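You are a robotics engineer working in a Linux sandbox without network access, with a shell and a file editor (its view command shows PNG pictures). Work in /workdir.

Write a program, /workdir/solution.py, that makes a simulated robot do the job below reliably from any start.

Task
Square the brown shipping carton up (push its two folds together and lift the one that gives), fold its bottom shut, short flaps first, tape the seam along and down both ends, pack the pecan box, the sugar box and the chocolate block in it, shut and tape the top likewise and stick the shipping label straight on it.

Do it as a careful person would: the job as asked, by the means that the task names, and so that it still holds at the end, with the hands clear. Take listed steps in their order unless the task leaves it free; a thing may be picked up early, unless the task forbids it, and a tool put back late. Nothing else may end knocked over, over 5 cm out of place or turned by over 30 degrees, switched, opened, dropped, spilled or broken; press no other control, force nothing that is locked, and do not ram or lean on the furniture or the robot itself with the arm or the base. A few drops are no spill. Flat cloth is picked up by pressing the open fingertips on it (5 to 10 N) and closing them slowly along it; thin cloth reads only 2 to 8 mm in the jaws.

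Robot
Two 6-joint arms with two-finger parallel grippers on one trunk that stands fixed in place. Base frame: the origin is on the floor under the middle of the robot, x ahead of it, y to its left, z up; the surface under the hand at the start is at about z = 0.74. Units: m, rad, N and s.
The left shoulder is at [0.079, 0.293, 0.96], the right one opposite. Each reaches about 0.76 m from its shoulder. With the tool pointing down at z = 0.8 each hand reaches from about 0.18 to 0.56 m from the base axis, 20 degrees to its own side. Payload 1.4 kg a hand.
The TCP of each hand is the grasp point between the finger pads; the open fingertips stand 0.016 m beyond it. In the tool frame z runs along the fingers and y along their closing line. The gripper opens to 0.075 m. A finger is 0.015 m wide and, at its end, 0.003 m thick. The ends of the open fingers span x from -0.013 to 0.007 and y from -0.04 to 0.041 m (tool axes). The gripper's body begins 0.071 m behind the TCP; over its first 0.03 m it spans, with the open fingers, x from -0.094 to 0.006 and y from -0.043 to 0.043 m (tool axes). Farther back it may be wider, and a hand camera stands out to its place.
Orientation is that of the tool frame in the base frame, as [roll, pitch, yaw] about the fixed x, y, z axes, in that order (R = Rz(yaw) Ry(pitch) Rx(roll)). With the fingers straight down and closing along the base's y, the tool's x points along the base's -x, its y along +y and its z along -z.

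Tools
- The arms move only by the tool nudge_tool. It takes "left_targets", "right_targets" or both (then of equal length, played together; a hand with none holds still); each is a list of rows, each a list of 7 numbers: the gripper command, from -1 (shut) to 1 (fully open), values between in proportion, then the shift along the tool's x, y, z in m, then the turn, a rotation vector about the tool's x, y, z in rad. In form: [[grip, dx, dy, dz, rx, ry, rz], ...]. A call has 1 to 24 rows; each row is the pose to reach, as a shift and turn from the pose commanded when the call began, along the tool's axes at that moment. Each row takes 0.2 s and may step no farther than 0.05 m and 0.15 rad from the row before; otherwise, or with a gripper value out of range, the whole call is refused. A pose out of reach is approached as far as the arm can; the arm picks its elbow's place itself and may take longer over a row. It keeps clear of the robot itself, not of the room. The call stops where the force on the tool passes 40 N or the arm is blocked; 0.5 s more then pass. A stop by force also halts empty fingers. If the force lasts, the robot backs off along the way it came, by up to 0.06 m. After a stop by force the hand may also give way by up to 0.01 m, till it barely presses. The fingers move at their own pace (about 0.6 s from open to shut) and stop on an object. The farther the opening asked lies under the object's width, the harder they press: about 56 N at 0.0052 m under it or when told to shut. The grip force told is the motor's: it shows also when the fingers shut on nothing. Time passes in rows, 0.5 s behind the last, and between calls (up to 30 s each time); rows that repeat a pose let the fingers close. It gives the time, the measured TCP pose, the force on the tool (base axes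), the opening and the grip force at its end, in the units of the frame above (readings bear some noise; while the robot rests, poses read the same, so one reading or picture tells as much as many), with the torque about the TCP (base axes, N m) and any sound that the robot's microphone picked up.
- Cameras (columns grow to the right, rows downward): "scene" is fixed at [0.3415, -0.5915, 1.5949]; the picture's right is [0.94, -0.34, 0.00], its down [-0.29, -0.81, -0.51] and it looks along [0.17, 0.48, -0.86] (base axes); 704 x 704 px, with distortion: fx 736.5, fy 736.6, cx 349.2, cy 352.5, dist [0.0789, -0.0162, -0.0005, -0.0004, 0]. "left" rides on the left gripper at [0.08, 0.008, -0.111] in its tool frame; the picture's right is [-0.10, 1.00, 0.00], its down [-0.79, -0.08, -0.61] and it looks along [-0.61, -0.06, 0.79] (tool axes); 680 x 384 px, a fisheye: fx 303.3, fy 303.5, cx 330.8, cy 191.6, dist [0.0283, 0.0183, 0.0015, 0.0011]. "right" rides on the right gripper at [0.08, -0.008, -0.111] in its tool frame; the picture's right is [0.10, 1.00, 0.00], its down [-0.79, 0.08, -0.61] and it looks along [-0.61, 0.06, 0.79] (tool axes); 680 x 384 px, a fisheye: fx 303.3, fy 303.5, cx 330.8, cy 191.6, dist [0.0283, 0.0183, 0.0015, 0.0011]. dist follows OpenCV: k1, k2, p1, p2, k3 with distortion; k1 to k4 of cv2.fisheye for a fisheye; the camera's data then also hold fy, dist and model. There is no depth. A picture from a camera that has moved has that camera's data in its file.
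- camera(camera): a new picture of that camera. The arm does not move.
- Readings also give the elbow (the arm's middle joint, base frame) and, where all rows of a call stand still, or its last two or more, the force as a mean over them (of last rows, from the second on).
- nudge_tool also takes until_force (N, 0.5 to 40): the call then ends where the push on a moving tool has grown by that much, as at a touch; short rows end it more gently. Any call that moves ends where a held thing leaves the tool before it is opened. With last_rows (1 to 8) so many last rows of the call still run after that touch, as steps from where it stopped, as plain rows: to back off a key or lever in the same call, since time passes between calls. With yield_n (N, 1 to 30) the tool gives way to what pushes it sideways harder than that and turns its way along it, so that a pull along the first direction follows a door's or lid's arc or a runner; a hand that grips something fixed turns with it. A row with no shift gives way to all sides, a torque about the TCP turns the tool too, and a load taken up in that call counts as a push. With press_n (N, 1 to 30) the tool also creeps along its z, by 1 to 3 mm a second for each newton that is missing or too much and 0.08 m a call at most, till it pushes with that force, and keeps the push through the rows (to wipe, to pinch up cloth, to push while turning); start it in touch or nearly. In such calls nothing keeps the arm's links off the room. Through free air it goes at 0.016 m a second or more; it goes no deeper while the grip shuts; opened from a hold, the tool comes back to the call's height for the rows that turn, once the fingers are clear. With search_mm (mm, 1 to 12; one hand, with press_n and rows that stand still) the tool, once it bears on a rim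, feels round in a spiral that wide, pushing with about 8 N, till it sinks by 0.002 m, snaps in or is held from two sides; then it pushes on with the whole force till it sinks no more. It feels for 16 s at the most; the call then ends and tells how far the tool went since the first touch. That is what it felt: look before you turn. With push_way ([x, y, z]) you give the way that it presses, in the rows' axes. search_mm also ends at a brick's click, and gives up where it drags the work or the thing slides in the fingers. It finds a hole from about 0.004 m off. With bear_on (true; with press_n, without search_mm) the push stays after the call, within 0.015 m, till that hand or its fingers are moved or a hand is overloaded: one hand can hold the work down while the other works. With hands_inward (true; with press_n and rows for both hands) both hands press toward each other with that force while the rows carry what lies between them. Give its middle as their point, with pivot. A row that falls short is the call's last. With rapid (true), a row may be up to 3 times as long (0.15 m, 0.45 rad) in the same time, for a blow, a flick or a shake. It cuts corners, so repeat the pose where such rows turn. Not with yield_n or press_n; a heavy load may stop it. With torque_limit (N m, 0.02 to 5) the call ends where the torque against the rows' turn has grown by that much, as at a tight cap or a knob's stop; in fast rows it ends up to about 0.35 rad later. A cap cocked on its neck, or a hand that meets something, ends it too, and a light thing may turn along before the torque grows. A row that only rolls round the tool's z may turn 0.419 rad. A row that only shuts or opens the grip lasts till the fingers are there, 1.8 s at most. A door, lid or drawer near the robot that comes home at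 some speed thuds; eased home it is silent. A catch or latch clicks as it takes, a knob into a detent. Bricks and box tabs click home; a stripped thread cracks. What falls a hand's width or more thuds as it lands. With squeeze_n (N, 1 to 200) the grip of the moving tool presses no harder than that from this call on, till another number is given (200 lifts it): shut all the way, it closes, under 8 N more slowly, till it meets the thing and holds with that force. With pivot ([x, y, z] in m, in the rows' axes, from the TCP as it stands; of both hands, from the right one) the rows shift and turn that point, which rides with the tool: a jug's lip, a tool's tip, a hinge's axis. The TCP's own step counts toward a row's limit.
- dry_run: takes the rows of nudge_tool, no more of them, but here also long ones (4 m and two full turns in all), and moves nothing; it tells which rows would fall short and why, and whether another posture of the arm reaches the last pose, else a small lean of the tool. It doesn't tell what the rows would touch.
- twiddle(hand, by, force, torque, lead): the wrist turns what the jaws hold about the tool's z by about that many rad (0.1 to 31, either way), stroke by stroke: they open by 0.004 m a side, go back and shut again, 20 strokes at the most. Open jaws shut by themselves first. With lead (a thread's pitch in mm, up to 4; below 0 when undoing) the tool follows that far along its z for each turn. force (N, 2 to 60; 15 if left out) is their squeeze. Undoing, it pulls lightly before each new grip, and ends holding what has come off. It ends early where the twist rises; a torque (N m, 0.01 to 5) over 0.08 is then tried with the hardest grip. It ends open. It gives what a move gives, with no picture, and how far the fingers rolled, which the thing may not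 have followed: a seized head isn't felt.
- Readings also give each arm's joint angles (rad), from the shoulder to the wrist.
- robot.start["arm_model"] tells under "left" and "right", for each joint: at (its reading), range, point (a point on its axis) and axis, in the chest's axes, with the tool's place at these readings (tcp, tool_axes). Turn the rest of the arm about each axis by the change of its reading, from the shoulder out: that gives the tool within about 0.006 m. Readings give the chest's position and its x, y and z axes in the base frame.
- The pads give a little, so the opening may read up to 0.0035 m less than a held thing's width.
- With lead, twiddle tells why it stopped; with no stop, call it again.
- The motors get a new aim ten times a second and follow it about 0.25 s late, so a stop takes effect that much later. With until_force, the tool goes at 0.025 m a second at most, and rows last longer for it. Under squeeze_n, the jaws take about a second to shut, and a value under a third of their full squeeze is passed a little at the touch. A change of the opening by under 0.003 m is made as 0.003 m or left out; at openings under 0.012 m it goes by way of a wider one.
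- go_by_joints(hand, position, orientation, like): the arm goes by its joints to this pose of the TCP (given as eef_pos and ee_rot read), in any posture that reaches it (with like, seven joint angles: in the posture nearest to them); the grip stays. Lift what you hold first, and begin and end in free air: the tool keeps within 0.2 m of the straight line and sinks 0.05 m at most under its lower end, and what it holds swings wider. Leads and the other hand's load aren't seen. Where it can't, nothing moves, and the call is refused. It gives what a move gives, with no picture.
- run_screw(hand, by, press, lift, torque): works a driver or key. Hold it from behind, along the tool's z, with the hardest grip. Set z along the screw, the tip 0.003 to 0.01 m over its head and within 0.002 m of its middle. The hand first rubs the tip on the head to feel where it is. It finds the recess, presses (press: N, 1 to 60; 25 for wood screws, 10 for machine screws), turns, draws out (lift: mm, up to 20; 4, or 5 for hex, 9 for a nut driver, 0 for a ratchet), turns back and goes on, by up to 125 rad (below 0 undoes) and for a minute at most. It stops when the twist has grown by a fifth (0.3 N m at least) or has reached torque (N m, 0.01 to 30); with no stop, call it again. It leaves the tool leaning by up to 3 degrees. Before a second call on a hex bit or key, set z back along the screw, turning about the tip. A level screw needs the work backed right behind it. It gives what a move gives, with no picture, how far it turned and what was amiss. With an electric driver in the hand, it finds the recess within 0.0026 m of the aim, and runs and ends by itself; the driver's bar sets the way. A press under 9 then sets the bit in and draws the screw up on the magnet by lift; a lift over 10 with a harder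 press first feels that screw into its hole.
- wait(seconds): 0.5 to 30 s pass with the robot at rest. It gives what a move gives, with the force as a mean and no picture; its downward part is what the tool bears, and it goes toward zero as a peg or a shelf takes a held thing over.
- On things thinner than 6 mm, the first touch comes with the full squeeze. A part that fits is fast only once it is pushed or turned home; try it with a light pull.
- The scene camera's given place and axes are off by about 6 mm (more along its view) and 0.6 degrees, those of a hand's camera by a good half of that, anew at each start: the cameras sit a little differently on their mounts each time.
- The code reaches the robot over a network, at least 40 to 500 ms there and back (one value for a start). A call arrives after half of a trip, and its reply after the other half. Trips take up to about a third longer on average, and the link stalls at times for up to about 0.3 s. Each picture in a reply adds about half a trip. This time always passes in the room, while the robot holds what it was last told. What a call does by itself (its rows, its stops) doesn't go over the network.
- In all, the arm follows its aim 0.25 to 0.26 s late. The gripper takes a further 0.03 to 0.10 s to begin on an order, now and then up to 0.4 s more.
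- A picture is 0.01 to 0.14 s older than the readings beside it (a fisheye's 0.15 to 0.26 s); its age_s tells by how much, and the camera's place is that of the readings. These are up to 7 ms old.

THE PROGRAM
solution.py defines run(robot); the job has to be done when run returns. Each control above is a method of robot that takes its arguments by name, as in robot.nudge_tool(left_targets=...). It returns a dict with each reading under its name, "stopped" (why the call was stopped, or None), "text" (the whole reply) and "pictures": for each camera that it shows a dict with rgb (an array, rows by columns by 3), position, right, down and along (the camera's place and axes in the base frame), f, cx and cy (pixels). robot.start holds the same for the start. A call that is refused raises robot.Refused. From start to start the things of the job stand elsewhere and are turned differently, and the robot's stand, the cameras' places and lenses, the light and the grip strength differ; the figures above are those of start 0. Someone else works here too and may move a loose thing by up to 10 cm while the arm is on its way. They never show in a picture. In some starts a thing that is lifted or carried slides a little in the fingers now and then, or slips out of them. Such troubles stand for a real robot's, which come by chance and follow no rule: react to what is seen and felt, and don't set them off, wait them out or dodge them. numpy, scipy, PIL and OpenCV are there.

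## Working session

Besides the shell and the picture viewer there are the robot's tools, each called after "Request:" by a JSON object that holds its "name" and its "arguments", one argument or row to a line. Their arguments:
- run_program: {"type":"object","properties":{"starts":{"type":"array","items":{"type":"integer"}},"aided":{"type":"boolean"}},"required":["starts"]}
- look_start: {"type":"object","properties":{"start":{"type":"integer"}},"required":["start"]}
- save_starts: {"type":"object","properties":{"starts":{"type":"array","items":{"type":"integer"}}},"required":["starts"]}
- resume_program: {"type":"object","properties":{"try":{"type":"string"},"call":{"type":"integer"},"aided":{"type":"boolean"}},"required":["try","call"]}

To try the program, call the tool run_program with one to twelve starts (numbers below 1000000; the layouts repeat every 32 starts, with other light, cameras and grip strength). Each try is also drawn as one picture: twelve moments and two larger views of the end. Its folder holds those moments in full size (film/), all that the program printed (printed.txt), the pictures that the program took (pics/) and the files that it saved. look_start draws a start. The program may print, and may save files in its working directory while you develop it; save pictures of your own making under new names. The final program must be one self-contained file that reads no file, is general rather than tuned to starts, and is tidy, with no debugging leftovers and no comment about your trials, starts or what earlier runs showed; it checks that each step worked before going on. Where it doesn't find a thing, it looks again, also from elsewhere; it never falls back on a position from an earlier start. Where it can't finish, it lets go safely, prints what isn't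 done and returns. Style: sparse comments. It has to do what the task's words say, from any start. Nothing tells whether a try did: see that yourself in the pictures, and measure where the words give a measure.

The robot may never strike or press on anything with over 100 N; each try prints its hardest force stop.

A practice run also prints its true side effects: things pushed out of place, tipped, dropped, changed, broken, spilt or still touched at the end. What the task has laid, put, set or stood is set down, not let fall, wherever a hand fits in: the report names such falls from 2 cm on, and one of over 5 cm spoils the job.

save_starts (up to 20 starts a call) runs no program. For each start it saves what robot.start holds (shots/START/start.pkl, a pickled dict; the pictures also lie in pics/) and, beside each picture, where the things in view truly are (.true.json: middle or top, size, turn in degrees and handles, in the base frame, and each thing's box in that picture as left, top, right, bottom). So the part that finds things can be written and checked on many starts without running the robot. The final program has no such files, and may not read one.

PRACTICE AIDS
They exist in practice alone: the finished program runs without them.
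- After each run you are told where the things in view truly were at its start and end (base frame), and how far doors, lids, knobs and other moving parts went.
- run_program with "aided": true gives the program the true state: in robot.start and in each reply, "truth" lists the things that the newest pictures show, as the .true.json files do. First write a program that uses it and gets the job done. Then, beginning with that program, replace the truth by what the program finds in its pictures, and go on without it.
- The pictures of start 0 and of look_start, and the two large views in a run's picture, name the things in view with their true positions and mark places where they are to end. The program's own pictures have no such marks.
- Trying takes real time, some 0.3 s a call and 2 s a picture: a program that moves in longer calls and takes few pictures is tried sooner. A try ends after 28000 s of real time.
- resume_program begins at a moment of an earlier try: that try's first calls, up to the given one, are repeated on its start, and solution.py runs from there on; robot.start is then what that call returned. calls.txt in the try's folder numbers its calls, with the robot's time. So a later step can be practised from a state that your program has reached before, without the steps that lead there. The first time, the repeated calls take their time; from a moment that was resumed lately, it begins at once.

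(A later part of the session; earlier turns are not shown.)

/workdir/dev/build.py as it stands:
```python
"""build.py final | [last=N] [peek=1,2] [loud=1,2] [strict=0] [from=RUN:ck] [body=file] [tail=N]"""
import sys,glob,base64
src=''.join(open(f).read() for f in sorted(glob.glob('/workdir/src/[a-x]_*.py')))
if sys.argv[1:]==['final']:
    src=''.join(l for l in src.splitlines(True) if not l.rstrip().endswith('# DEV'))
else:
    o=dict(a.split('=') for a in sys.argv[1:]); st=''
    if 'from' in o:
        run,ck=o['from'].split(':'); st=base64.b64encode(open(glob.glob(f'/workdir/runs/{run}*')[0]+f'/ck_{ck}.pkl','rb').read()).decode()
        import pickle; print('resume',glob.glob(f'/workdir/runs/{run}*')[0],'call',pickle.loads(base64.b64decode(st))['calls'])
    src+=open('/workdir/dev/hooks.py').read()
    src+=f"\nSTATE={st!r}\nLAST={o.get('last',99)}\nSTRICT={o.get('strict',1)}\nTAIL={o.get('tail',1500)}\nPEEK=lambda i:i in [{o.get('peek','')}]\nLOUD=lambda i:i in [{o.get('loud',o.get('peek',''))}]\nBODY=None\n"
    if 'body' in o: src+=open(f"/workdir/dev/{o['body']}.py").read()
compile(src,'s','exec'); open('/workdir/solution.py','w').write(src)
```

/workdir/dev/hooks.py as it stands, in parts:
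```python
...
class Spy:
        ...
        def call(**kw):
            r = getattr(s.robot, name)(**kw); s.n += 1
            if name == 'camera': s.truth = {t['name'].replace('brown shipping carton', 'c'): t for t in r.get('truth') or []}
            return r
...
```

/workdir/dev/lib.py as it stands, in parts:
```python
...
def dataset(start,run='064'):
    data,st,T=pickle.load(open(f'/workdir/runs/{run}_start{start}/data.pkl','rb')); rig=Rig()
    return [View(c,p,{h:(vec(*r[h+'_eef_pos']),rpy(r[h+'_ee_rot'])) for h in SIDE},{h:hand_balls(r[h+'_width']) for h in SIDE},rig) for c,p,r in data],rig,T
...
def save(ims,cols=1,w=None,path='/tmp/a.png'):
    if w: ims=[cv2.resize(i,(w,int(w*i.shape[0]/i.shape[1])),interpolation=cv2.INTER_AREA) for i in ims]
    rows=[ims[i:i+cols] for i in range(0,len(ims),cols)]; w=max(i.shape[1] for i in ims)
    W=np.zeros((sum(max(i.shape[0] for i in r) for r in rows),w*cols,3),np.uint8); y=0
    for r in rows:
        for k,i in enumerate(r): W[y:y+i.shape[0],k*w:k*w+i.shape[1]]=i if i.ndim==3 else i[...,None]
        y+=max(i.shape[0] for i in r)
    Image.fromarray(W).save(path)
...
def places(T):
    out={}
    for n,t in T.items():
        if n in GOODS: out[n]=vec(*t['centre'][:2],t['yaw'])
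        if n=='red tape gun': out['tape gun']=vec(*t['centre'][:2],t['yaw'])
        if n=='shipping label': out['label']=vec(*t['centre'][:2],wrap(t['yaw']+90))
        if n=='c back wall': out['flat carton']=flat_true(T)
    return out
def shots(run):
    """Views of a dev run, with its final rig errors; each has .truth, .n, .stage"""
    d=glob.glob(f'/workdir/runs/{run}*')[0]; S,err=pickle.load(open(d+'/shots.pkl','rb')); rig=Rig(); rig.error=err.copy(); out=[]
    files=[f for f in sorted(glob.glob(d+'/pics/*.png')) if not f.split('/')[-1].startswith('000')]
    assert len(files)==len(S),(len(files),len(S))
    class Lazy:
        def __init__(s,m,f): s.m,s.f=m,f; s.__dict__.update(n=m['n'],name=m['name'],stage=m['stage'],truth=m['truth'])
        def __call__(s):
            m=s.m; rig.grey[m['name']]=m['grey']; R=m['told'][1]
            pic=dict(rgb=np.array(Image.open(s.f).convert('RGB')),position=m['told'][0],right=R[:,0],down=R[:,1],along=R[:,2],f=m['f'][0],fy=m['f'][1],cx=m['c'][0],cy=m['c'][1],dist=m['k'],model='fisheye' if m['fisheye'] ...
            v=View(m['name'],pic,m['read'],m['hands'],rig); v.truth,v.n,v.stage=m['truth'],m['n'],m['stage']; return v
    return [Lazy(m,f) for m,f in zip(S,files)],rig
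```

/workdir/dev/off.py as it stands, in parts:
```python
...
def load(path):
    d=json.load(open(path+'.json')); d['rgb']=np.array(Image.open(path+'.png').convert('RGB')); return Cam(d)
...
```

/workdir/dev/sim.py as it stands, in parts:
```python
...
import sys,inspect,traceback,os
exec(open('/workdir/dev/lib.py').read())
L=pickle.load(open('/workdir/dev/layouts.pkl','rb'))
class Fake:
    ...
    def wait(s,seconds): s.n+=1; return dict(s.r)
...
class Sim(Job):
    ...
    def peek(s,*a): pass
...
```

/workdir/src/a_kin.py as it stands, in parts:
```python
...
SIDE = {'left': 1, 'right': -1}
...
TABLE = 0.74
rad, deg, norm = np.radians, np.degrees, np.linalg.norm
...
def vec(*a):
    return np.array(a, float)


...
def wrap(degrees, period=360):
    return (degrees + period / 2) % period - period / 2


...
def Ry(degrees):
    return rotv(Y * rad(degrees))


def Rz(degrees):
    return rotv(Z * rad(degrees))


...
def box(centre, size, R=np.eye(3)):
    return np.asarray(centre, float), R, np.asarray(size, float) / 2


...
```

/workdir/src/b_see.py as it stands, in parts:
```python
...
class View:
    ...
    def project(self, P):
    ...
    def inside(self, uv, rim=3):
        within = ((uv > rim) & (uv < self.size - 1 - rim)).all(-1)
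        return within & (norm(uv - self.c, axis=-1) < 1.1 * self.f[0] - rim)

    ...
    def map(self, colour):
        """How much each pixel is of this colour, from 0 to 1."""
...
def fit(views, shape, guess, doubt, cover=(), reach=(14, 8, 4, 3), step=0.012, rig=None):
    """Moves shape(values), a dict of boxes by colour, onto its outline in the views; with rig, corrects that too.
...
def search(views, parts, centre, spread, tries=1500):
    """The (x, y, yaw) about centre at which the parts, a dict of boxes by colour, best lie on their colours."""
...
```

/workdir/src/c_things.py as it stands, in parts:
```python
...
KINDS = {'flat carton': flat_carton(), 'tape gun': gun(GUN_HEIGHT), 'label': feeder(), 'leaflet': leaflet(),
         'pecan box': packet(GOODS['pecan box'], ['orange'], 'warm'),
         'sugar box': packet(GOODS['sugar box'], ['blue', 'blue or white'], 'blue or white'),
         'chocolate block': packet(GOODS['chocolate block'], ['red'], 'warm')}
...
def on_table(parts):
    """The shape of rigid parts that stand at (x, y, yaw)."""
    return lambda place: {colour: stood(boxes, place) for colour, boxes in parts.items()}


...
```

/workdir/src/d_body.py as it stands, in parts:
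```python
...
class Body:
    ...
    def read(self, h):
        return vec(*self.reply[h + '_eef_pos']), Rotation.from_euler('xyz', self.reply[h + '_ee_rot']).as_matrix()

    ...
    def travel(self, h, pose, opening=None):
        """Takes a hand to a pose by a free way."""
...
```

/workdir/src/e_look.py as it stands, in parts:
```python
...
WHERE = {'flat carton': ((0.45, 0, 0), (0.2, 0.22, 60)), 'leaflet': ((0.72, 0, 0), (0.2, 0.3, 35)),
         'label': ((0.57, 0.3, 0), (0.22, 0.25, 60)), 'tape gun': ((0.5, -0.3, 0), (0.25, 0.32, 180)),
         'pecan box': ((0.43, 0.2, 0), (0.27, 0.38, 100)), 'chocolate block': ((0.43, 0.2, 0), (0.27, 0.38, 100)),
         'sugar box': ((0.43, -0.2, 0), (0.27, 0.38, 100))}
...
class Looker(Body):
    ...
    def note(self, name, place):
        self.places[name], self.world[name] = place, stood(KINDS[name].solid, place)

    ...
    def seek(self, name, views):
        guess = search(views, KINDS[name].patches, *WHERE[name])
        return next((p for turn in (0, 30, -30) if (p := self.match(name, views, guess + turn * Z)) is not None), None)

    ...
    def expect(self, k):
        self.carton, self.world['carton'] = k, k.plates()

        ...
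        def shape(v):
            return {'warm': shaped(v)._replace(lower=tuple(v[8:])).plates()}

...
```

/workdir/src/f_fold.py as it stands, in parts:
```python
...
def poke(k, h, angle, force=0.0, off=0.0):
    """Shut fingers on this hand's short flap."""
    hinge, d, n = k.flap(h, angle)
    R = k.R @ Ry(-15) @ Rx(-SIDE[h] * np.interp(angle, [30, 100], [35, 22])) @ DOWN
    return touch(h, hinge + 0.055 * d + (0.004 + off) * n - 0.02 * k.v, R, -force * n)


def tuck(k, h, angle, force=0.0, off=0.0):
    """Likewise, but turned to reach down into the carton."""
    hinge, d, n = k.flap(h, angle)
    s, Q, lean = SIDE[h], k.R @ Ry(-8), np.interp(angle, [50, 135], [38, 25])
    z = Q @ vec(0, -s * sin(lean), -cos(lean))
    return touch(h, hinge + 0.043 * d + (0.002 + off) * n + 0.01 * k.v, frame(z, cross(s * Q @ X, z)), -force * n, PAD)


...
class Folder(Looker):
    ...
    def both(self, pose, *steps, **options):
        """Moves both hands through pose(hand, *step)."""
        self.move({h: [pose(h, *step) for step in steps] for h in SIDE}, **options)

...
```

```bash
cd /workdir; sed 's/ th[0-9]*//; s/ [lrfb]b9[01]//g; s/ [lrfb]b89//g' runs/071_start27/printed.txt | grep -v '^ *$' | awk '/CK 7/{exit} {print}' | cut -c1-150; grep -A3 "#40[01]" runs/071_start27/printed.txt | head -4 | cut -c1-150
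```

```text
CK 4 call 145 time 253 real 0
CK 4swivelled call 145 time 253 real 0
#151 down c(446 12 876) y68 
#151     l(481 81 964) F[0 0 0] r(423 -28 929) F[  3   1 -16]
#154 down c(446 14 876) y68 bt3 
#154     l(457 33 928) F[ -1  -2 -14] r(426 -26 930) F[  2   1 -12]
#163 saw k (453 -3 70) sk2 [90 90 88 90] 0.91 1.7 | c(453 6 876) y71 bb88
CK 4held call 163 time 299 real 78
#166 saw tape gu (294 -385 -181) e 0.18 1.0
#166 saw tape gu (302 -372 -153) e 0.04 1.1
#166 saw tape gu (292 -374 -192) e 0.14 1.1
#169 saw tape gu (475 -331 9) e 0.66 0.9
#169 gun rest [ 0.475 -0.331  9.162] [ 0.511 -0.35  75.   ] 0.015
#172 saw tape gu (471 -330 9) e(-18 -14 -1) 0.63 0.8
#177 gripped tape gun 0.0218 c(453 6 876) y71 bb88 pec(436 316 762) y87 t0 sug(274 -274 762) y76 t0 cho(290 360 753) y-92 t0
#177     l(424 15 931) F[ -2  -1 -12] r(414 -356 756) F[ 0  0 -1]
#185 saw tape gu (510 -350 74) e 0.80 2.0
#187 saw tape gu (510 -350 74) e(-15 -16 -2) 0.82 0.6
#192 gripped tape gun 0.0218 c(453 6 876) y71 pec(436 316 762) y87 t0 sug(274 -274 762) y76 t0 cho(290 360 753) y-92 t0
#192     l(424 15 931) F[ -1  -1 -12] r(514 -400 752) F[ 0  0 -1]
#196 in hand [-0.002 -0.    -0.     0.32 ] 0.6 0.04
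#198 stroke [-0.15  0.02 85.    0.    0.  ] e (1 -1 6) F [ 0.6  0.2 -0.2] 
#199 stroke [-0.146 -0.05  85.     0.     0.   ] e (-2 1 -7) F [-0.4  0.3  0.7] 
#200 stroke [-0.14 -0.05 85.    0.    0.  ] e (-1 -2 -2) F [0.1 0.3 0.8] 
#201 stroke [-0.126 -0.05  85.     2.     0.   ] e (0 3 1) F [ 0.7  1.9 -0.3] rip
#202 stroke [-0.126 -0.05  85.     6.     0.   ] e (2 9 1) F [ 0.5  5.4 -1.5] 
#203 roller true (9 -126 -48) b84 s0 est (2 -117 -49) c(452 5 876) y71 ft3
#204 stroke [-0.126 -0.03  85.     6.     0.7  ] e (1 8 -2) F [-0.   5.6  0.1] rip
#205 stroke [-0.126 -0.012 85.     6.     0.7  ] e (0 8 1) F [0.5 5.6 0.4] rip
#206 stroke [-0.126 -0.005 85.     1.     0.7  ] e (0 3 2) F [0.1 1.  0.2] 
#207 stroke [-0.126  0.022 85.     0.3    0.7  ] e (2 2 11) F [ 0.2  0.4 -0.8] 
#208 stroke [-0.103  0.02  85.     0.7    0.5  ] e (0 11 -2) F [-0.5  0.4  0.6] 
#209 stroke [-0.103  0.014 85.     0.6   -2.   ] e (0 8 0) F [-0.4  0.1 -2.2] 
#210 stroke [-0.103  0.014 85.     0.6   -6.   ] e (-2 8 -2) F [-0.3 -0.1 -5.8] rip
#211 stroke [-0.09   0.014 85.     0.6   -6.   ] e (-1 -3 -2) F [-0.3  0.1 -6.1] 
#215 stroke [-0.07   0.014 75.128  0.7   -6.   ] e (-1 -5 -3) F [-0.   0.2 -6.3] 
#216 stroke [-0.036  0.014 68.503  0.7   -6.   ] e (1 -5 -3) F [-0.3  0.6 -5.7] rip
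#217 stroke [-0.002  0.014 61.877  0.7   -6.   ] e (0 -2 -3) F [-0.3  0.7 -5.5] rip
#218 stroke [ 0.032  0.014 55.251  0.7   -6.   ] e (0 -1 -3) F [ 0.6 -0.  -6.5] rip
#219 stroke [ 0.066  0.014 48.626  0.7   -6.   ] e (0 -2 -2) F [ 0.8 -0.1 -6.7] rip
#220 stroke [ 0.1    0.014 42.     0.7   -6.   ] e (1 0 -2) F [ 0.9 -0.4 -6.7] rip
#221 roller true (12 95 13) b40 s-1 est (1 100 11) c(452 4 876) y71 bt-3
#222 stroke [ 0.11   0.014 40.     0.7   -1.   ] e (3 1 2) F [-0.1  0.4 -1. ] 
#223 stroke [ 0.136  0.014 40.     0.7   -0.3  ] e (0 1 -1) F [-0.4  0.6 -0.1] 
#224 stroke [ 0.134 -0.012 40.     0.5   -0.7  ] e (-4 2 -4) F [ 1.  -0.4 -0.9] 
#225 stroke [ 0.126 -0.012 40.    -2.    -0.6  ] e (0 -1 -3) F [-1.6 -0.6  1. ] rip
#226 stroke [ 0.126 -0.012 40.    -6.    -0.6  ] e (-6 -11 0) F [-2.7 -2.2  2. ] rip
#227 stroke [ 0.126 -0.03  40.    -6.    -0.6  ] e (0 -11 5) F [-3.2 -2.   1.8] 
#228 stroke [ 0.126 -0.05  40.    -6.    -0.6  ] e (1 -11 3) F [-2.5 -2.6  1.3] 
#229 roller true (16 126 -49) b39 s0 est (1 115 -47) c(460 3 876) y73
#230 stroke [ 0.122 -0.05  45.    -4.    -0.5  ] e (1 -6 -5) F [-2.3 -1.5  1.4] rip
#231 stroke [ 0.122 -0.05  50.    -4.    -0.5  ] e (0 -6 -3) F [-3.2 -0.8  2.8] snap
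#232 stroke [ 0.146 -0.05  50.     0.     0.   ] e (4 -5 4) F [-1.8  1.5  1.5] 
#233 stroke [ 0.166 -0.04  50.     0.     0.   ] e (2 -3 -1) F [-2.6  1.8  1.7] 
#234 stroke [ 0.166  0.05  50.     0.     0.   ] e (2 0 1) F [-1.6  1.   0.8] 
#246 saw k (455 0 74) sk3 [90 90 89 90] 0.92 2.4 | c(457 9 876) y74
CK 5 call 246 time 421 real 323
#252 rolled c(459 9 867) y83 tilt3 
#252     l(498 79 901) F[-1 -7  1] r(455 -83 902) F[2 6 0]
#258 saw k (456 -4 81) sk0 [-1  3  1  1] 0.85 2.4 | c(459 10 854) y82 tilt2
#265 lugged c(415 -26 798) y13 
#265     l(333 204 1039) F[0 1 1] r(436 -146 891) F[0 0 1]
#273 saw k (412 -37 12) sk-1 [-1  3  1 -1] 0.85 2.7 | c(415 -26 797) y13
CK 6 call 273 time 478 real 396
#276 saw pecan b (442 310 -95) e(6 -6 -2) 0.89 0.6
#276 fetch pecan box -0.012 [  0.442   0.31  -94.539]
#276 drag pecan box [-0.025  0.043  0.   ] 0.011 0.017
#278 saw pecan b (445 303 -95) e(9 -13 -2) 0.87 0.3
#282 saw pecan b (433 350 -94) e(8 -8 -1) 0.94 0.8
#282 fetch pecan box 0.001 [  0.433   0.35  -94.087]
#285 saw pecan b (439 348 -95) e(14 -10 -2) 0.97 0.3
#290 gripped pecan box 0.0538 c(415 -26 797) y13 pec(428 357 763) y85 t0 sug(274 -274 762) y76 t0 cho(290 360 753) y-92 t0
#290     l(444 382 767) F[ 0  0 -1] r(291 -246 984) F[0 0 0]
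#295 down [-0.001 -0.001  0.001]
#296 down c(416 -26 797) y13 pec(457 -5 776) y-78 t15 sug(274 -274 762) y76 t0 cho(290 360 753) y-92 t0
#296     l(463 -49 779) F[ 1  0 -2] r(291 -246 984) F[0 0 0]
#300 out c(416 -26 797) y13 pec(459 -5 770) y-82 t0 sug(274 -274 762) y76 t0 cho(290 360 753) y-92 t0
#300     l(440 -61 970) F[0 0 1] r(291 -246 984) F[0 0 0]
#305 saw k (413 -35 12) sk-2 [-1  4  1 -2] 0.85 2.7 | c(416 -26 797) y13
#401 down c(454 18 797) y65 th91 bt5 fb90 lt90 rt81 
#401     l(488 83 883) F[-1 -2  0] r(404 -64 844) F[  7   7 -26]
shut and tape the top: a long flap does not go down
Traceback (most recent call last):
```

```bash
cd /workdir; cat > dev/pic.py <<'E'
"""pic.py run cols width call[l|r|s][@x0,y0,x1,y1] ... : montage of the pictures at or just before these calls"""
exec(open('/workdir/dev/lib.py').read())
S,_=shots(sys.argv[1]); ims=[]
if len(sys.argv)==2: print(' '.join('%d%s'%(s.n,s.name[0]) for s in S))
for a in sys.argv[4:]:
    a,*crop=a.split('@'); s=min((s for s in S if s.name[0]==a[-1]),key=lambda s:abs(s.n-int(a[:-1]))); im=np.array(Image.open(s.f).convert('RGB'))
    if crop: x0,y0,x1,y1=map(int,crop[0].split(',')); im=im[y0:y1,x0:x1].copy()
    w=int(sys.argv[3]); im=cv2.resize(im,(w,w*im.shape[0]//im.shape[1]),interpolation=cv2.INTER_CUBIC if w>im.shape[1] else cv2.INTER_AREA)
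    cv2.putText(im,'%d%s'%(s.n,s.name[0]),(3,14),0,0.5,(255,255,0)); ims.append(im)
if ims: save(ims,int(sys.argv[2]))
E
python3 dev/pic.py 071
```

```text
Traceback (most recent call last):
  File "/workdir/dev/pic.py", line 3, in <module>
    S,_=shots(sys.argv[1]); ims=[]
        ~~~~~^^^^^^^^^^^^^
  File "<string>", line 44, in shots
AssertionError: (74, 73)
```

```bash
cd /workdir; sed -i 's/    assert len(files)==len(S),(len(files),len(S))/    files=sorted(files,key=lambda f:int(f.split("\/")[-1].split("_")[0]))[-len(S):]; assert all(m["name"] in f for m,f in zip(S,files))/' dev/lib.py; python3 dev/pic.py 071;  ls runs/071_start27/pics | grep png | tr '\n' ' '
```

```text
151s 154s 162s 163r 165s 166r 168s 169r 172r 177r 184s 185r 187r 192r 196r 203s 221s 229s 244s 245l 246r 252s 256s 257l 258r 265s 271s 272l 273r 275s 276l 278l 281s 282l 285l 290l 296l 300l 303s 304l 305r 307s 308r 311r 316r 321r 325r 328s 329l 330r 332s 333l 336l 341l 346l 350l 352s 353l 354r 361s 365s 366l 367r 375s 379s 380l 381r 387s 393s 394l 395r 401s 402s
177_right.png 184_scene.png 187_scene.png 196_scene.png 197_right.png 199_scene.png 200_right.png 202_scene.png 203_right.png 206_right.png 211_right.png 219_scene.png 220_right.png 222_right.png 227_right.png 232_right.png 239_scene.png 258_scene.png 266_scene.png 282_scene.png 283_left.png 284_right.png 290_scene.png 294_scene.png 295_left.png 296_right.png 303_scene.png 309_scene.png 310_left.png 311_right.png 313_scene.png 314_left.png 316_left.png 319_scene.png 320_left.png 323_left.png 328_left.png 335_left.png 339_left.png 342_scene.png 343_left.png 344_right.png 346_scene.png 347_right.png 350_right.png 355_right.png 360_right.png 364_right.png 368_scene.png 369_left.png 370_right.png 372_scene.png 373_left.png 376_left.png 381_left.png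 386_left.png 391_left.png 393_scene.png 394_left.png 395_right.png 402_scene.png 406_scene.png 407_left.png 408_right.png 416_scene.png 420_scene.png 421_left.png 422_right.png 428_scene.png 434_scene.png 435_left.png 436_right.png 442_scene.png 443_scene.png 
```

```bash
cd /workdir; python3 dev/pic.py 071 3 500 203s@150,30,600,420 221s@150,30,600,420 229s@150,30,600,420 244s@150,30,600,420 245l@90,0,590,384 246r@90,0,590,384 256s@150,30,600,420 257l@90,0,590,384 258r@90,0,590,384
```

```text
(no output)
```

View /tmp/a.png

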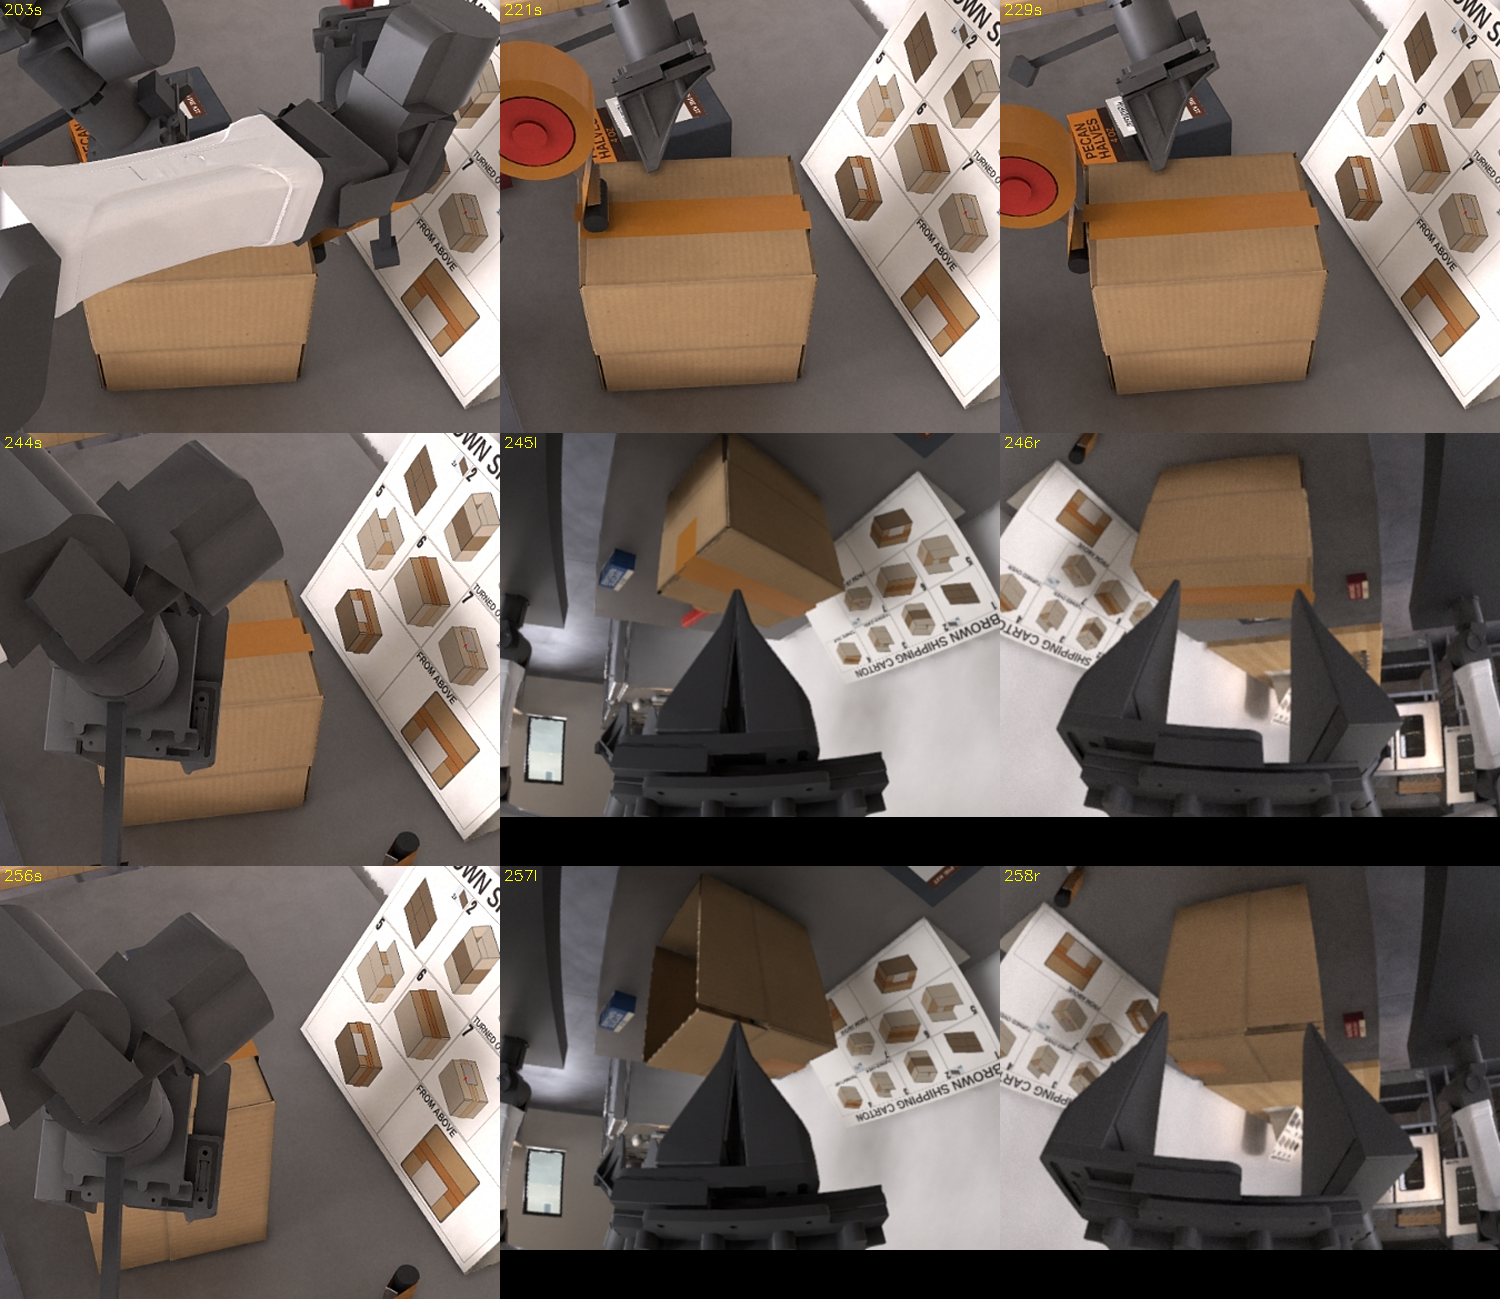

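```bash
cd /workdir; python3 dev/pic.py 071 2 700 245l@230,60,400,200 221s@370,160,470,260 246r@300,120,440,230 272l@200,0,460,200
```

```text
(no output)
```

View /tmp/a.png

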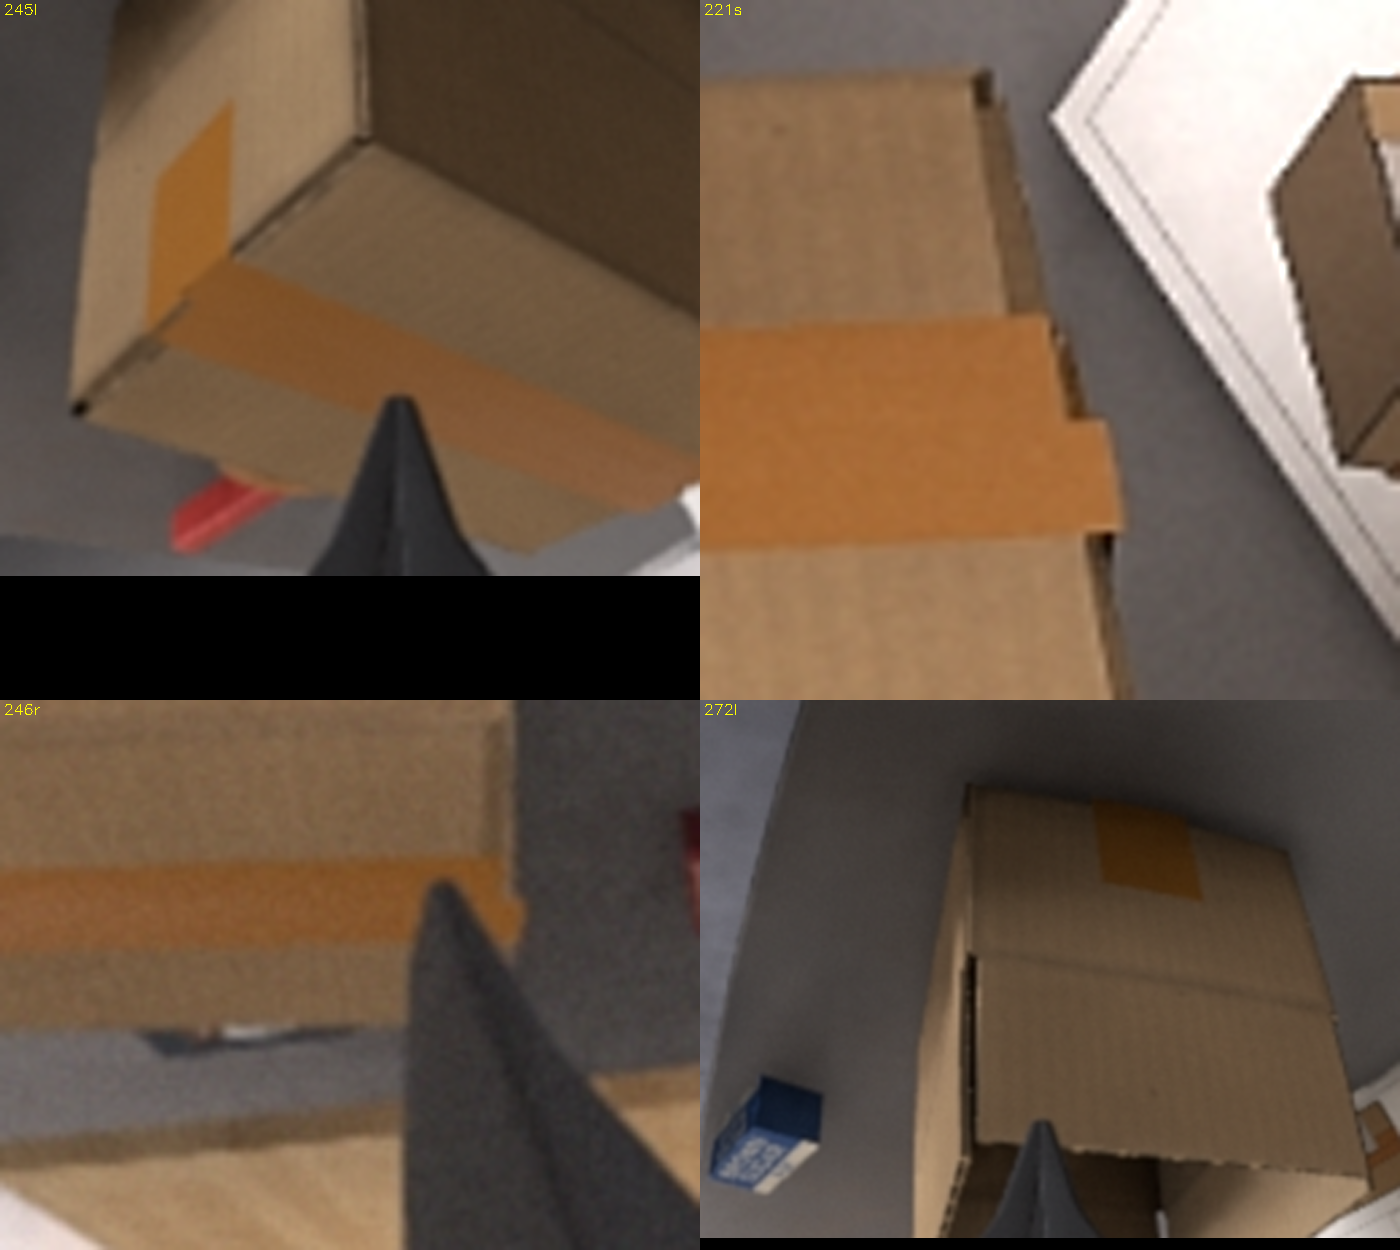

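```bash
cd /workdir; cat > /tmp/t.py <<'E'
exec(open('/workdir/dev/lib.py').read())
L=pickle.load(open('/workdir/dev/layouts.pkl','rb'))
class J(Job):
    def __init__(s): s.places={}; s.world={'table':[box([0.77, 0, TABLE - 0.05], [1.2, 2, 0.1])]}
    def log_match(s,*a): pass
def show(tag,j,P): print(tag,' '.join('%s(%d %d %.0f)'%(n[:2],*((j.places[n]-P[n])[:2]*1e3).round(),wrap(j.places[n][2]-P[n][2],180)) for n in P if n in j.places),deg(rig.error[[0,18]]).round(1),flush=True)
for a in sys.argv[1:]:
    if '_' in a:
        S,rig=shots(a); rig.error[:]=0; V=[s() for s in S[:19]]; T={}
        for v in V: T.update(v.truth)
    else: V,rig,T=dataset(int(a))
    P=places(T); j=J(); j.rig=rig; t=time.time(); kind=KINDS['flat carton']
    guess = search(V[:3], kind.patches, *WHERE['flat carton'])
    place, share, _ = fit(V, on_table(kind.edges), guess, vec(0.05, 0.05, 10), reach=(40, 30, 20, 12, 6, 4, 3), rig=rig); j.note('flat carton',place)
    for n in list(WHERE)[1:]: j.seek(n,V)
    show(a,j,P)
    for skip in (('leaflet',),):
        names=[n for n in j.places if n not in skip]
        def shape(v):
            parts={}
            for n,p in zip(names,v.reshape(-1,3)):
                for c,b in on_table(KINDS[n].edges)(p).items(): parts.setdefault(c,[]).extend(b)
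            return parts
        t=time.time()
        v,share,_=fit(V,shape,np.concatenate([j.places[n] for n in names]),np.tile(vec(0.03,0.03,5),len(names)),j.world['label'][:0],reach=(6,4,4,3,3),rig=rig)
        for n,p in zip(names,v.reshape(-1,3)): j.note(n,p)
        show('   %.2f %.0fs'%(share,time.time()-t),j,P)
        pickle.dump(rig.error,open(f'/tmp/err_{a}.pkl','wb'))
E
export OMP_NUM_THREADS=1 OPENBLAS_NUM_THREADS=1; (python3 /tmp/t.py 067_start27 4 6 13 > /tmp/1.txt & python3 /tmp/t.py 067_start0 19 21 30 > /tmp/2.txt; wait); cat /tmp/1.txt /tmp/2.txt
```

```text
067_start27 pe(6 -12 -0) su(-10 -5 -1) ch(8 -5 -1) la(6 -12 -2) ta(-12 -11 -1) fl(-2 -9 -2) [ 1.6 -2.5]
   0.85 1s pe(7 -13 -0) su(-9 -4 -1) ch(10 -4 -1) la(6 -13 -2) ta(-11 -10 -1) fl(-1 -9 -2) [ 1.6 -2.4]
4 pe(-5 4 0) su(-6 3 -0) ch(-5 6 0) la(-7 5 -0) fl(-7 4 -0) ta(-8 5 1) [ 0.7 -0.1]
   0.86 1s pe(-4 3 0) su(-5 4 -0) ch(-3 5 -0) la(-6 3 -0) fl(-5 4 -0) ta(-7 6 1) [ 0.7 -0.1]
6 pe(-1 -7 -1) su(-4 -3 -1) ch(0 -2 -2) la(-5 -6 -0) fl(-2 -4 -1) ta(-6 -3 0) [ 0.3 -1.1]
   0.86 1s pe(-1 -10 -0) su(-6 -3 -0) ch(0 -5 -2) la(-5 -9 -0) fl(-3 -6 -1) ta(-8 -4 0) [ 0.6 -1. ]
13 pe(-3 2 0) su(-1 3 -1) ch(-3 1 1) la(-7 3 0) fl(-2 2 1) ta(-1 8 1) [-0.2  0.9]
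   0.88 1s pe(-2 2 0) su(1 2 -2) ch(-2 1 1) la(-6 3 -0) fl(-1 2 1) ta(-1 8 1) [-0.2  0.9]
067_start0 pe(9 -8 0) su(5 -8 0) ch(9 -8 -0) la(6 -11 -0) fl(7 -9 -1) ta(5 -11 0) [ 0.2 -0.4]
   0.91 1s pe(11 -10 -0) su(6 -8 0) ch(10 -10 -0) la(7 -13 -1) fl(8 -10 -1) ta(5 -10 0) [ 0.3 -0.3]
19 pe(-10 -6 -2) su(-18 -1 -0) ch(-12 -6 -1) la(-13 -6 -0) fl(-17 -6 -1) [ 0.5 -1.5]
   0.86 1s pe(-10 -6 -3) su(-18 -2 -0) ch(-12 -6 -1) la(-13 -7 -0) fl(-19 -6 -1) [ 0.7 -1.4]
21 pe(-16 4 -1) su(-7 0 1) ch(-14 1 2) la(-17 5 1) fl(-11 2 1) ta(-7 4 1) [-0.7  1.3]
   0.85 1s pe(-16 0 1) su(-9 -1 2) ch(-13 -1 1) la(-16 2 1) fl(-12 0 1) ta(-10 3 1) [-0.4  1.3]
30 pe(-6 3 0) su(2 0 0) ch(-6 3 1) la(-8 5 0) fl(-3 2 1) ta(0 6 1) [-1.2  0.2]
   0.88 1s pe(-5 0 0) su(0 -1 0) ch(-5 0 1) la(-8 1 0) fl(-3 0 1) ta(-1 4 2) [-1.   0.3]
```

```bash
cd /workdir; python3 - <<'E'
exec(open('/workdir/dev/lib.py').read())
S,rig=shots('071'); v=[s for s in S if s.n==221][0](); 
place=vec(0.688,-0.017,-1.5)
yy,zz=np.meshgrid(np.linspace(0.21,-0.21,1050),np.linspace(0.3,0,750))
P=vec(*place[:2],TABLE)+(np.stack([0*yy,yy,zz],-1)@Ry(30).T)@Rz(place[2]).T
raw=np.array(Image.open([s for s in S if s.n==221][0].f).convert('RGB'))
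A=cv2.remap(raw,v.project(P).astype(np.float32),None,cv2.INTER_CUBIC)
ims=[A]
S,rig=shots('067_start27')
out=[]
for s in S[:19]:
    v=s(); uv=v.project(vec(0.524,0.298,0.815)[None])[0]
    if v.inside(uv[None],30)[0] and s.name!='scene': out.append((norm(v.p-vec(0.524,0.298,0.815)),s,uv))
out.sort(key=lambda o:o[0]); row=[]
for d,s,uv in out[:3]:
    raw=np.array(Image.open(s.f).convert('RGB')); row.append(cv2.resize(cv2.getRectSubPix(raw,(140,140),tuple(uv)),(350,350),interpolation=cv2.INTER_CUBIC))
save([A,np.hstack(row)])
E
```

```text
(no output)
```

View /tmp/a.png

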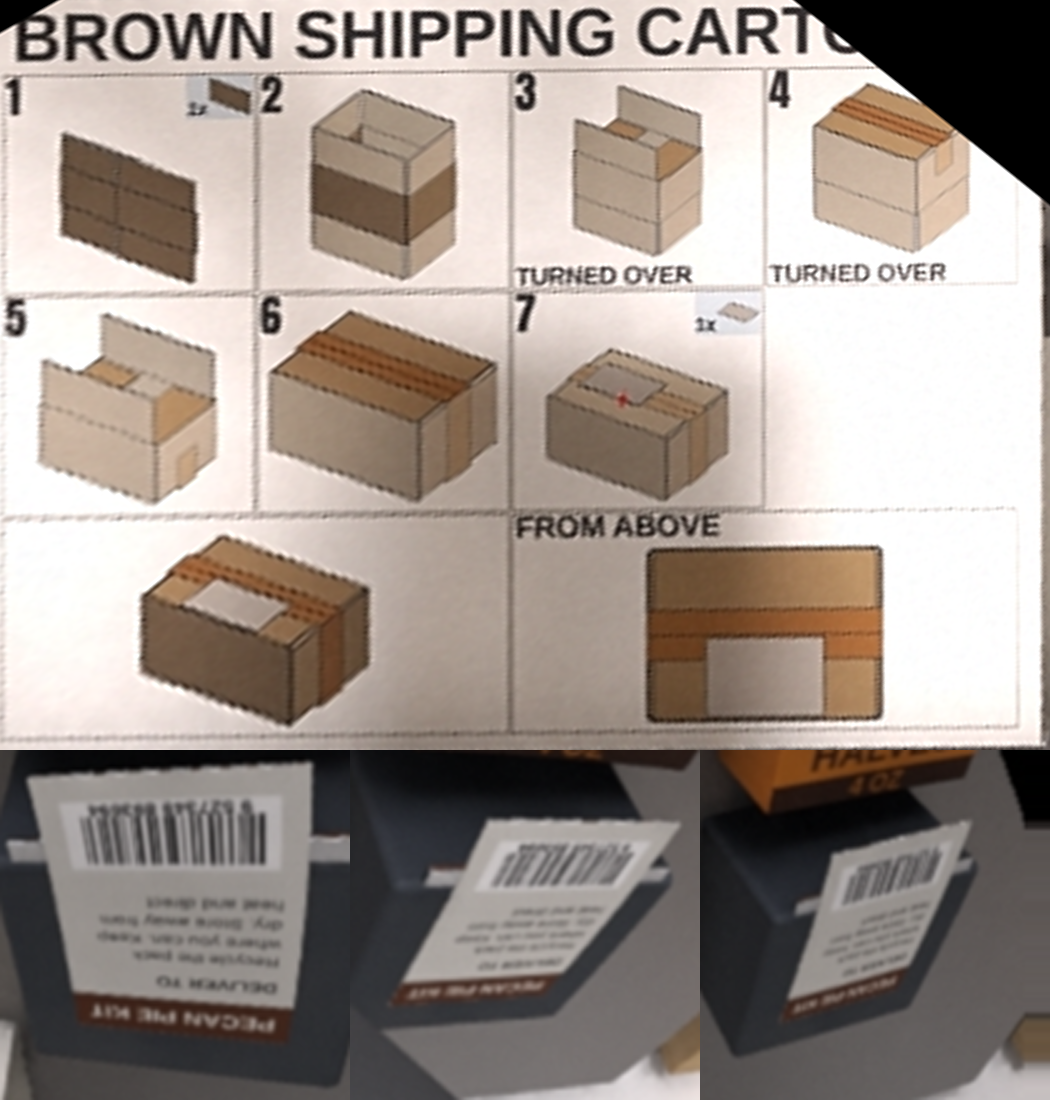

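```bash
cd /workdir; cat > dev/b1.py <<'E'
def BODY(s):
    k = s.carton
    for h in SIDE: s.travel(h, poke(k, h, 0, off=0.03), 0)
    s.both(partial(poke, k), (5, 1), (10, 2), (20, 3), (35, 4), (65, 4), (95, 4), step=0.012)
    s.both(partial(poke, k), (70,), (45, 0, 0.01), (20, 0, 0.04))
    s.expect(k._replace(upper=(50, 50, 0, 0), skew=0.0))
    for h in SIDE: s.travel(h, tuck(k, h, 45, off=0.035), 0)
    for n, force in ((0,6),(1,6),(2,6),(4,6),(1,14)):
        s.both(partial(tuck, k), (50,), (90, 4), (115, 5), (140, force), step=0.012)
        for _ in range(n): s.wait(30)
        s.peek('held %d' % n)
        s.both(partial(tuck, k), (110,), (80,), (50, 0, 0.03))
        s.peek('free')
    s.wait(30); s.seen={}; s.peek('later')
E
python3 dev/build.py peek=9 tail=1900 from=071_start27:9 body=b1
```

```text
resume /workdir/runs/071_start27 call 354
```

Request:
{"name": "resume_program", "arguments": {
  "try": "071_start27",
  "call": 354,
  "aided": true
}}

```text
start 27: the program ran to its end; ended at 936 s after 38 calls; force stops 0; side effects: none; picture: runs/072_start27/film.png
truly, at the start (base frame, m): brown shipping carton middle [0.425, 0.1, 0.742], turned -90.0 degrees; pecan box middle [0.436, 0.316, 0.762], turned 87.0 degrees; brown shipping carton inside top [0.375, 0.1, 0.823], turned -90.0 degrees; sugar box middle [0.275, -0.273, 0.762], turned 75.0 degrees; chocolate block middle [0.29, 0.36, 0.753], turned -92.0 degrees; shipping label middle [0.518, 0.31, 0.815], turned -90.0 degrees; brown shipping carton back bottom flap middle [0.329, -0.06, 0.751], turned to 0.0 degrees (shut 90.0, open 0.0); brown shipping carton right bottom flap middle [0.333, -0.09, 0.745], turned to -0.0 degrees (shut 90.0, open 0.0); brown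 shipping carton left bottom flap middle [0.333, 0.13, 0.748], turned to 0.0 degrees (shut 90.0, open 0.0); brown shipping carton back wall middle [0.425, -0.06, 0.751], turned to 178.0 degrees (shut 90.0, open 0.0); brown shipping carton front bottom flap middle [0.329, 0.1, 0.742], turned to 0.0 degrees (shut 90.0, open 0.0); brown shipping carton left wall middle [0.425, 0.13, 0.748], turned to 2.0 degrees (shut 90.0, open 0.0); label feeder middle [0.544, 0.31, 0.777], turned -90.0 degrees; brown shipping carton right wall middle [0.425, -0.09, 0.745], turned to 2.0 degrees (shut 90.0, open 0.0); brown shipping carton left top flap middle [0.517, 0.13, 0.748], turned to 0.0 degrees (shut 90.0, open 0.0); brown shipping carton back top flap middle [0.521, -0.06, 0.751], turned to 0.0 degrees (shut 90.0, open 0.0)
truly, at the end (base frame, m): brown shipping carton middle [0.332, -0.041, 0.797], turned 103.0 degrees; pecan box middle [0.456, -0.006, 0.77], turned -82.0 degrees; sugar box middle [0.377, 0.016, 0.769], turned 103.0 degrees; chocolate block middle [0.399, -0.082, 0.76], turned 103.0 degrees; shipping label middle [0.518, 0.31, 0.815], turned -90.0 degrees; brown shipping carton right top flap middle [0.395, 0.043, 0.855], turned to 81.2 degrees (shut 90.0, open 0.0); brown shipping carton left top flap middle [0.429, -0.096, 0.845], turned to 96.2 degrees (shut 90.0, open 0.0); brown shipping carton left wall middle [0.436, -0.135, 0.797], turned to 92.1 degrees (shut 90.0, open 0.0); brown shipping carton right wall middle [0.388, 0.083, 0.797], turned to 92.2 degrees (shut 90.0, open 0.0); brown shipping carton back top flap middle [0.493, -0.011, 0.894], turned to -0.2 degrees (shut 90.0, open 0.0); brown shipping carton front top flap middle [0.332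, -0.041, 0.894], turned to -0.0 degrees (shut 90.0, open 0.0); brown shipping carton back wall middle [0.493, -0.011, 0.797], turned to 87.8 degrees (shut 90.0, open 0.0); brown shipping carton left bottom flap middle [0.429, -0.095, 0.745], turned to 89.7 degrees (shut 90.0, open 0.0); brown shipping carton right bottom flap middle [0.395, 0.043, 0.745], turned to 89.7 degrees (shut 90.0, open 0.0); brown shipping carton back bottom flap middle [0.453, -0.02, 0.742], turned to 90.0 degrees (shut 90.0, open 0.0); brown shipping carton front bottom flap middle [0.371, -0.032, 0.742], turned to 90.0 degrees (shut 90.0, open 0.0)
truly, parts that move: brown shipping carton back bottom flap turns from 90 (shut) to 0 (open) degrees: 0 at the start, -3.6 to 90.3 on the way, 90 at the end; brown shipping carton right bottom flap turns from 90 (shut) to 0 (open) degrees: -0 at the start, -0 to 90.6 on the way, 89.7 at the end; brown shipping carton left bottom flap turns from 90 (shut) to 0 (open) degrees: 0 at the start, 0 to 91.1 on the way, 89.7 at the end; brown shipping carton back wall turns from 90 (shut) to 0 (open) degrees: 178 at the start, 87.7 to 178 on the way, 87.8 at the end; brown shipping carton front bottom flap turns from 90 (shut) to 0 (open) degrees: 0 at the start, -0.5 to 90.3 on the way, 90 at the end; brown shipping carton left wall turns from 90 (shut) to 0 (open) degrees: 2 at the start, 2 to 92.3 on the way, 92.1 at the end; brown shipping carton right wall turns from 90 (shut) to 0 (open) degrees: 2 at the start, 2 to 92.3 on the way, 92.2 at the end; brown shipping carton left top flap turns from 90 (shut) to 0 (open) degrees: 0 at the start, -1.8 to 157.5 on the way, 96.2 at the end
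                                                                                                                                                                                                                                                                                                                                                                                                                                                                                                                                                                                                                                                                                                                                                                                                                                                                                                                                                                                                                                                                                                                                                                                                                                                                                                                                                                                                                                                                                                                                                                                                                                                                                                                                                                                                                                                                                       
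held 0 c(413 -27 797) y12 th92 bb90 lb90 lt138 rb90 rt134 
free c(413 -27 797) y12 th92 bb90 fb90 lb90 lt73 rb90 rt71 
held 1 c(413 -27 797) y12 th92 bb90 lb90 lt144 rb90 rt134 
free c(413 -27 797) y12 th92 bb90 fb90 lb90 lt87 rb90 rt81 
held 2 c(413 -27 797) y12 th92 fb90 lb90 lt150 rb90 rt134 
free c(413 -27 797) y12 th92 bb90 fb90 lb90 lt92 rb90 rt81 
held 4 c(412 -26 797) y12 th92 bb90 lb90 lt153 rb90 rt134 
free c(412 -26 797) y12 th92 bb90 fb90 lb90 lt93 rb90 rt81 
held 1 c(412 -26 797) y12 th92 fb90 lb90 lt158 rb90 rt134 
free c(412 -26 797) y12 th92 bb90 fb90 lb90 lt96 rb90 rt81 
later c(412 -26 797) y12 th92 bb90 fb90 lb90 lt96 rb90 rt81 
calls 392 time 936 real 499
```

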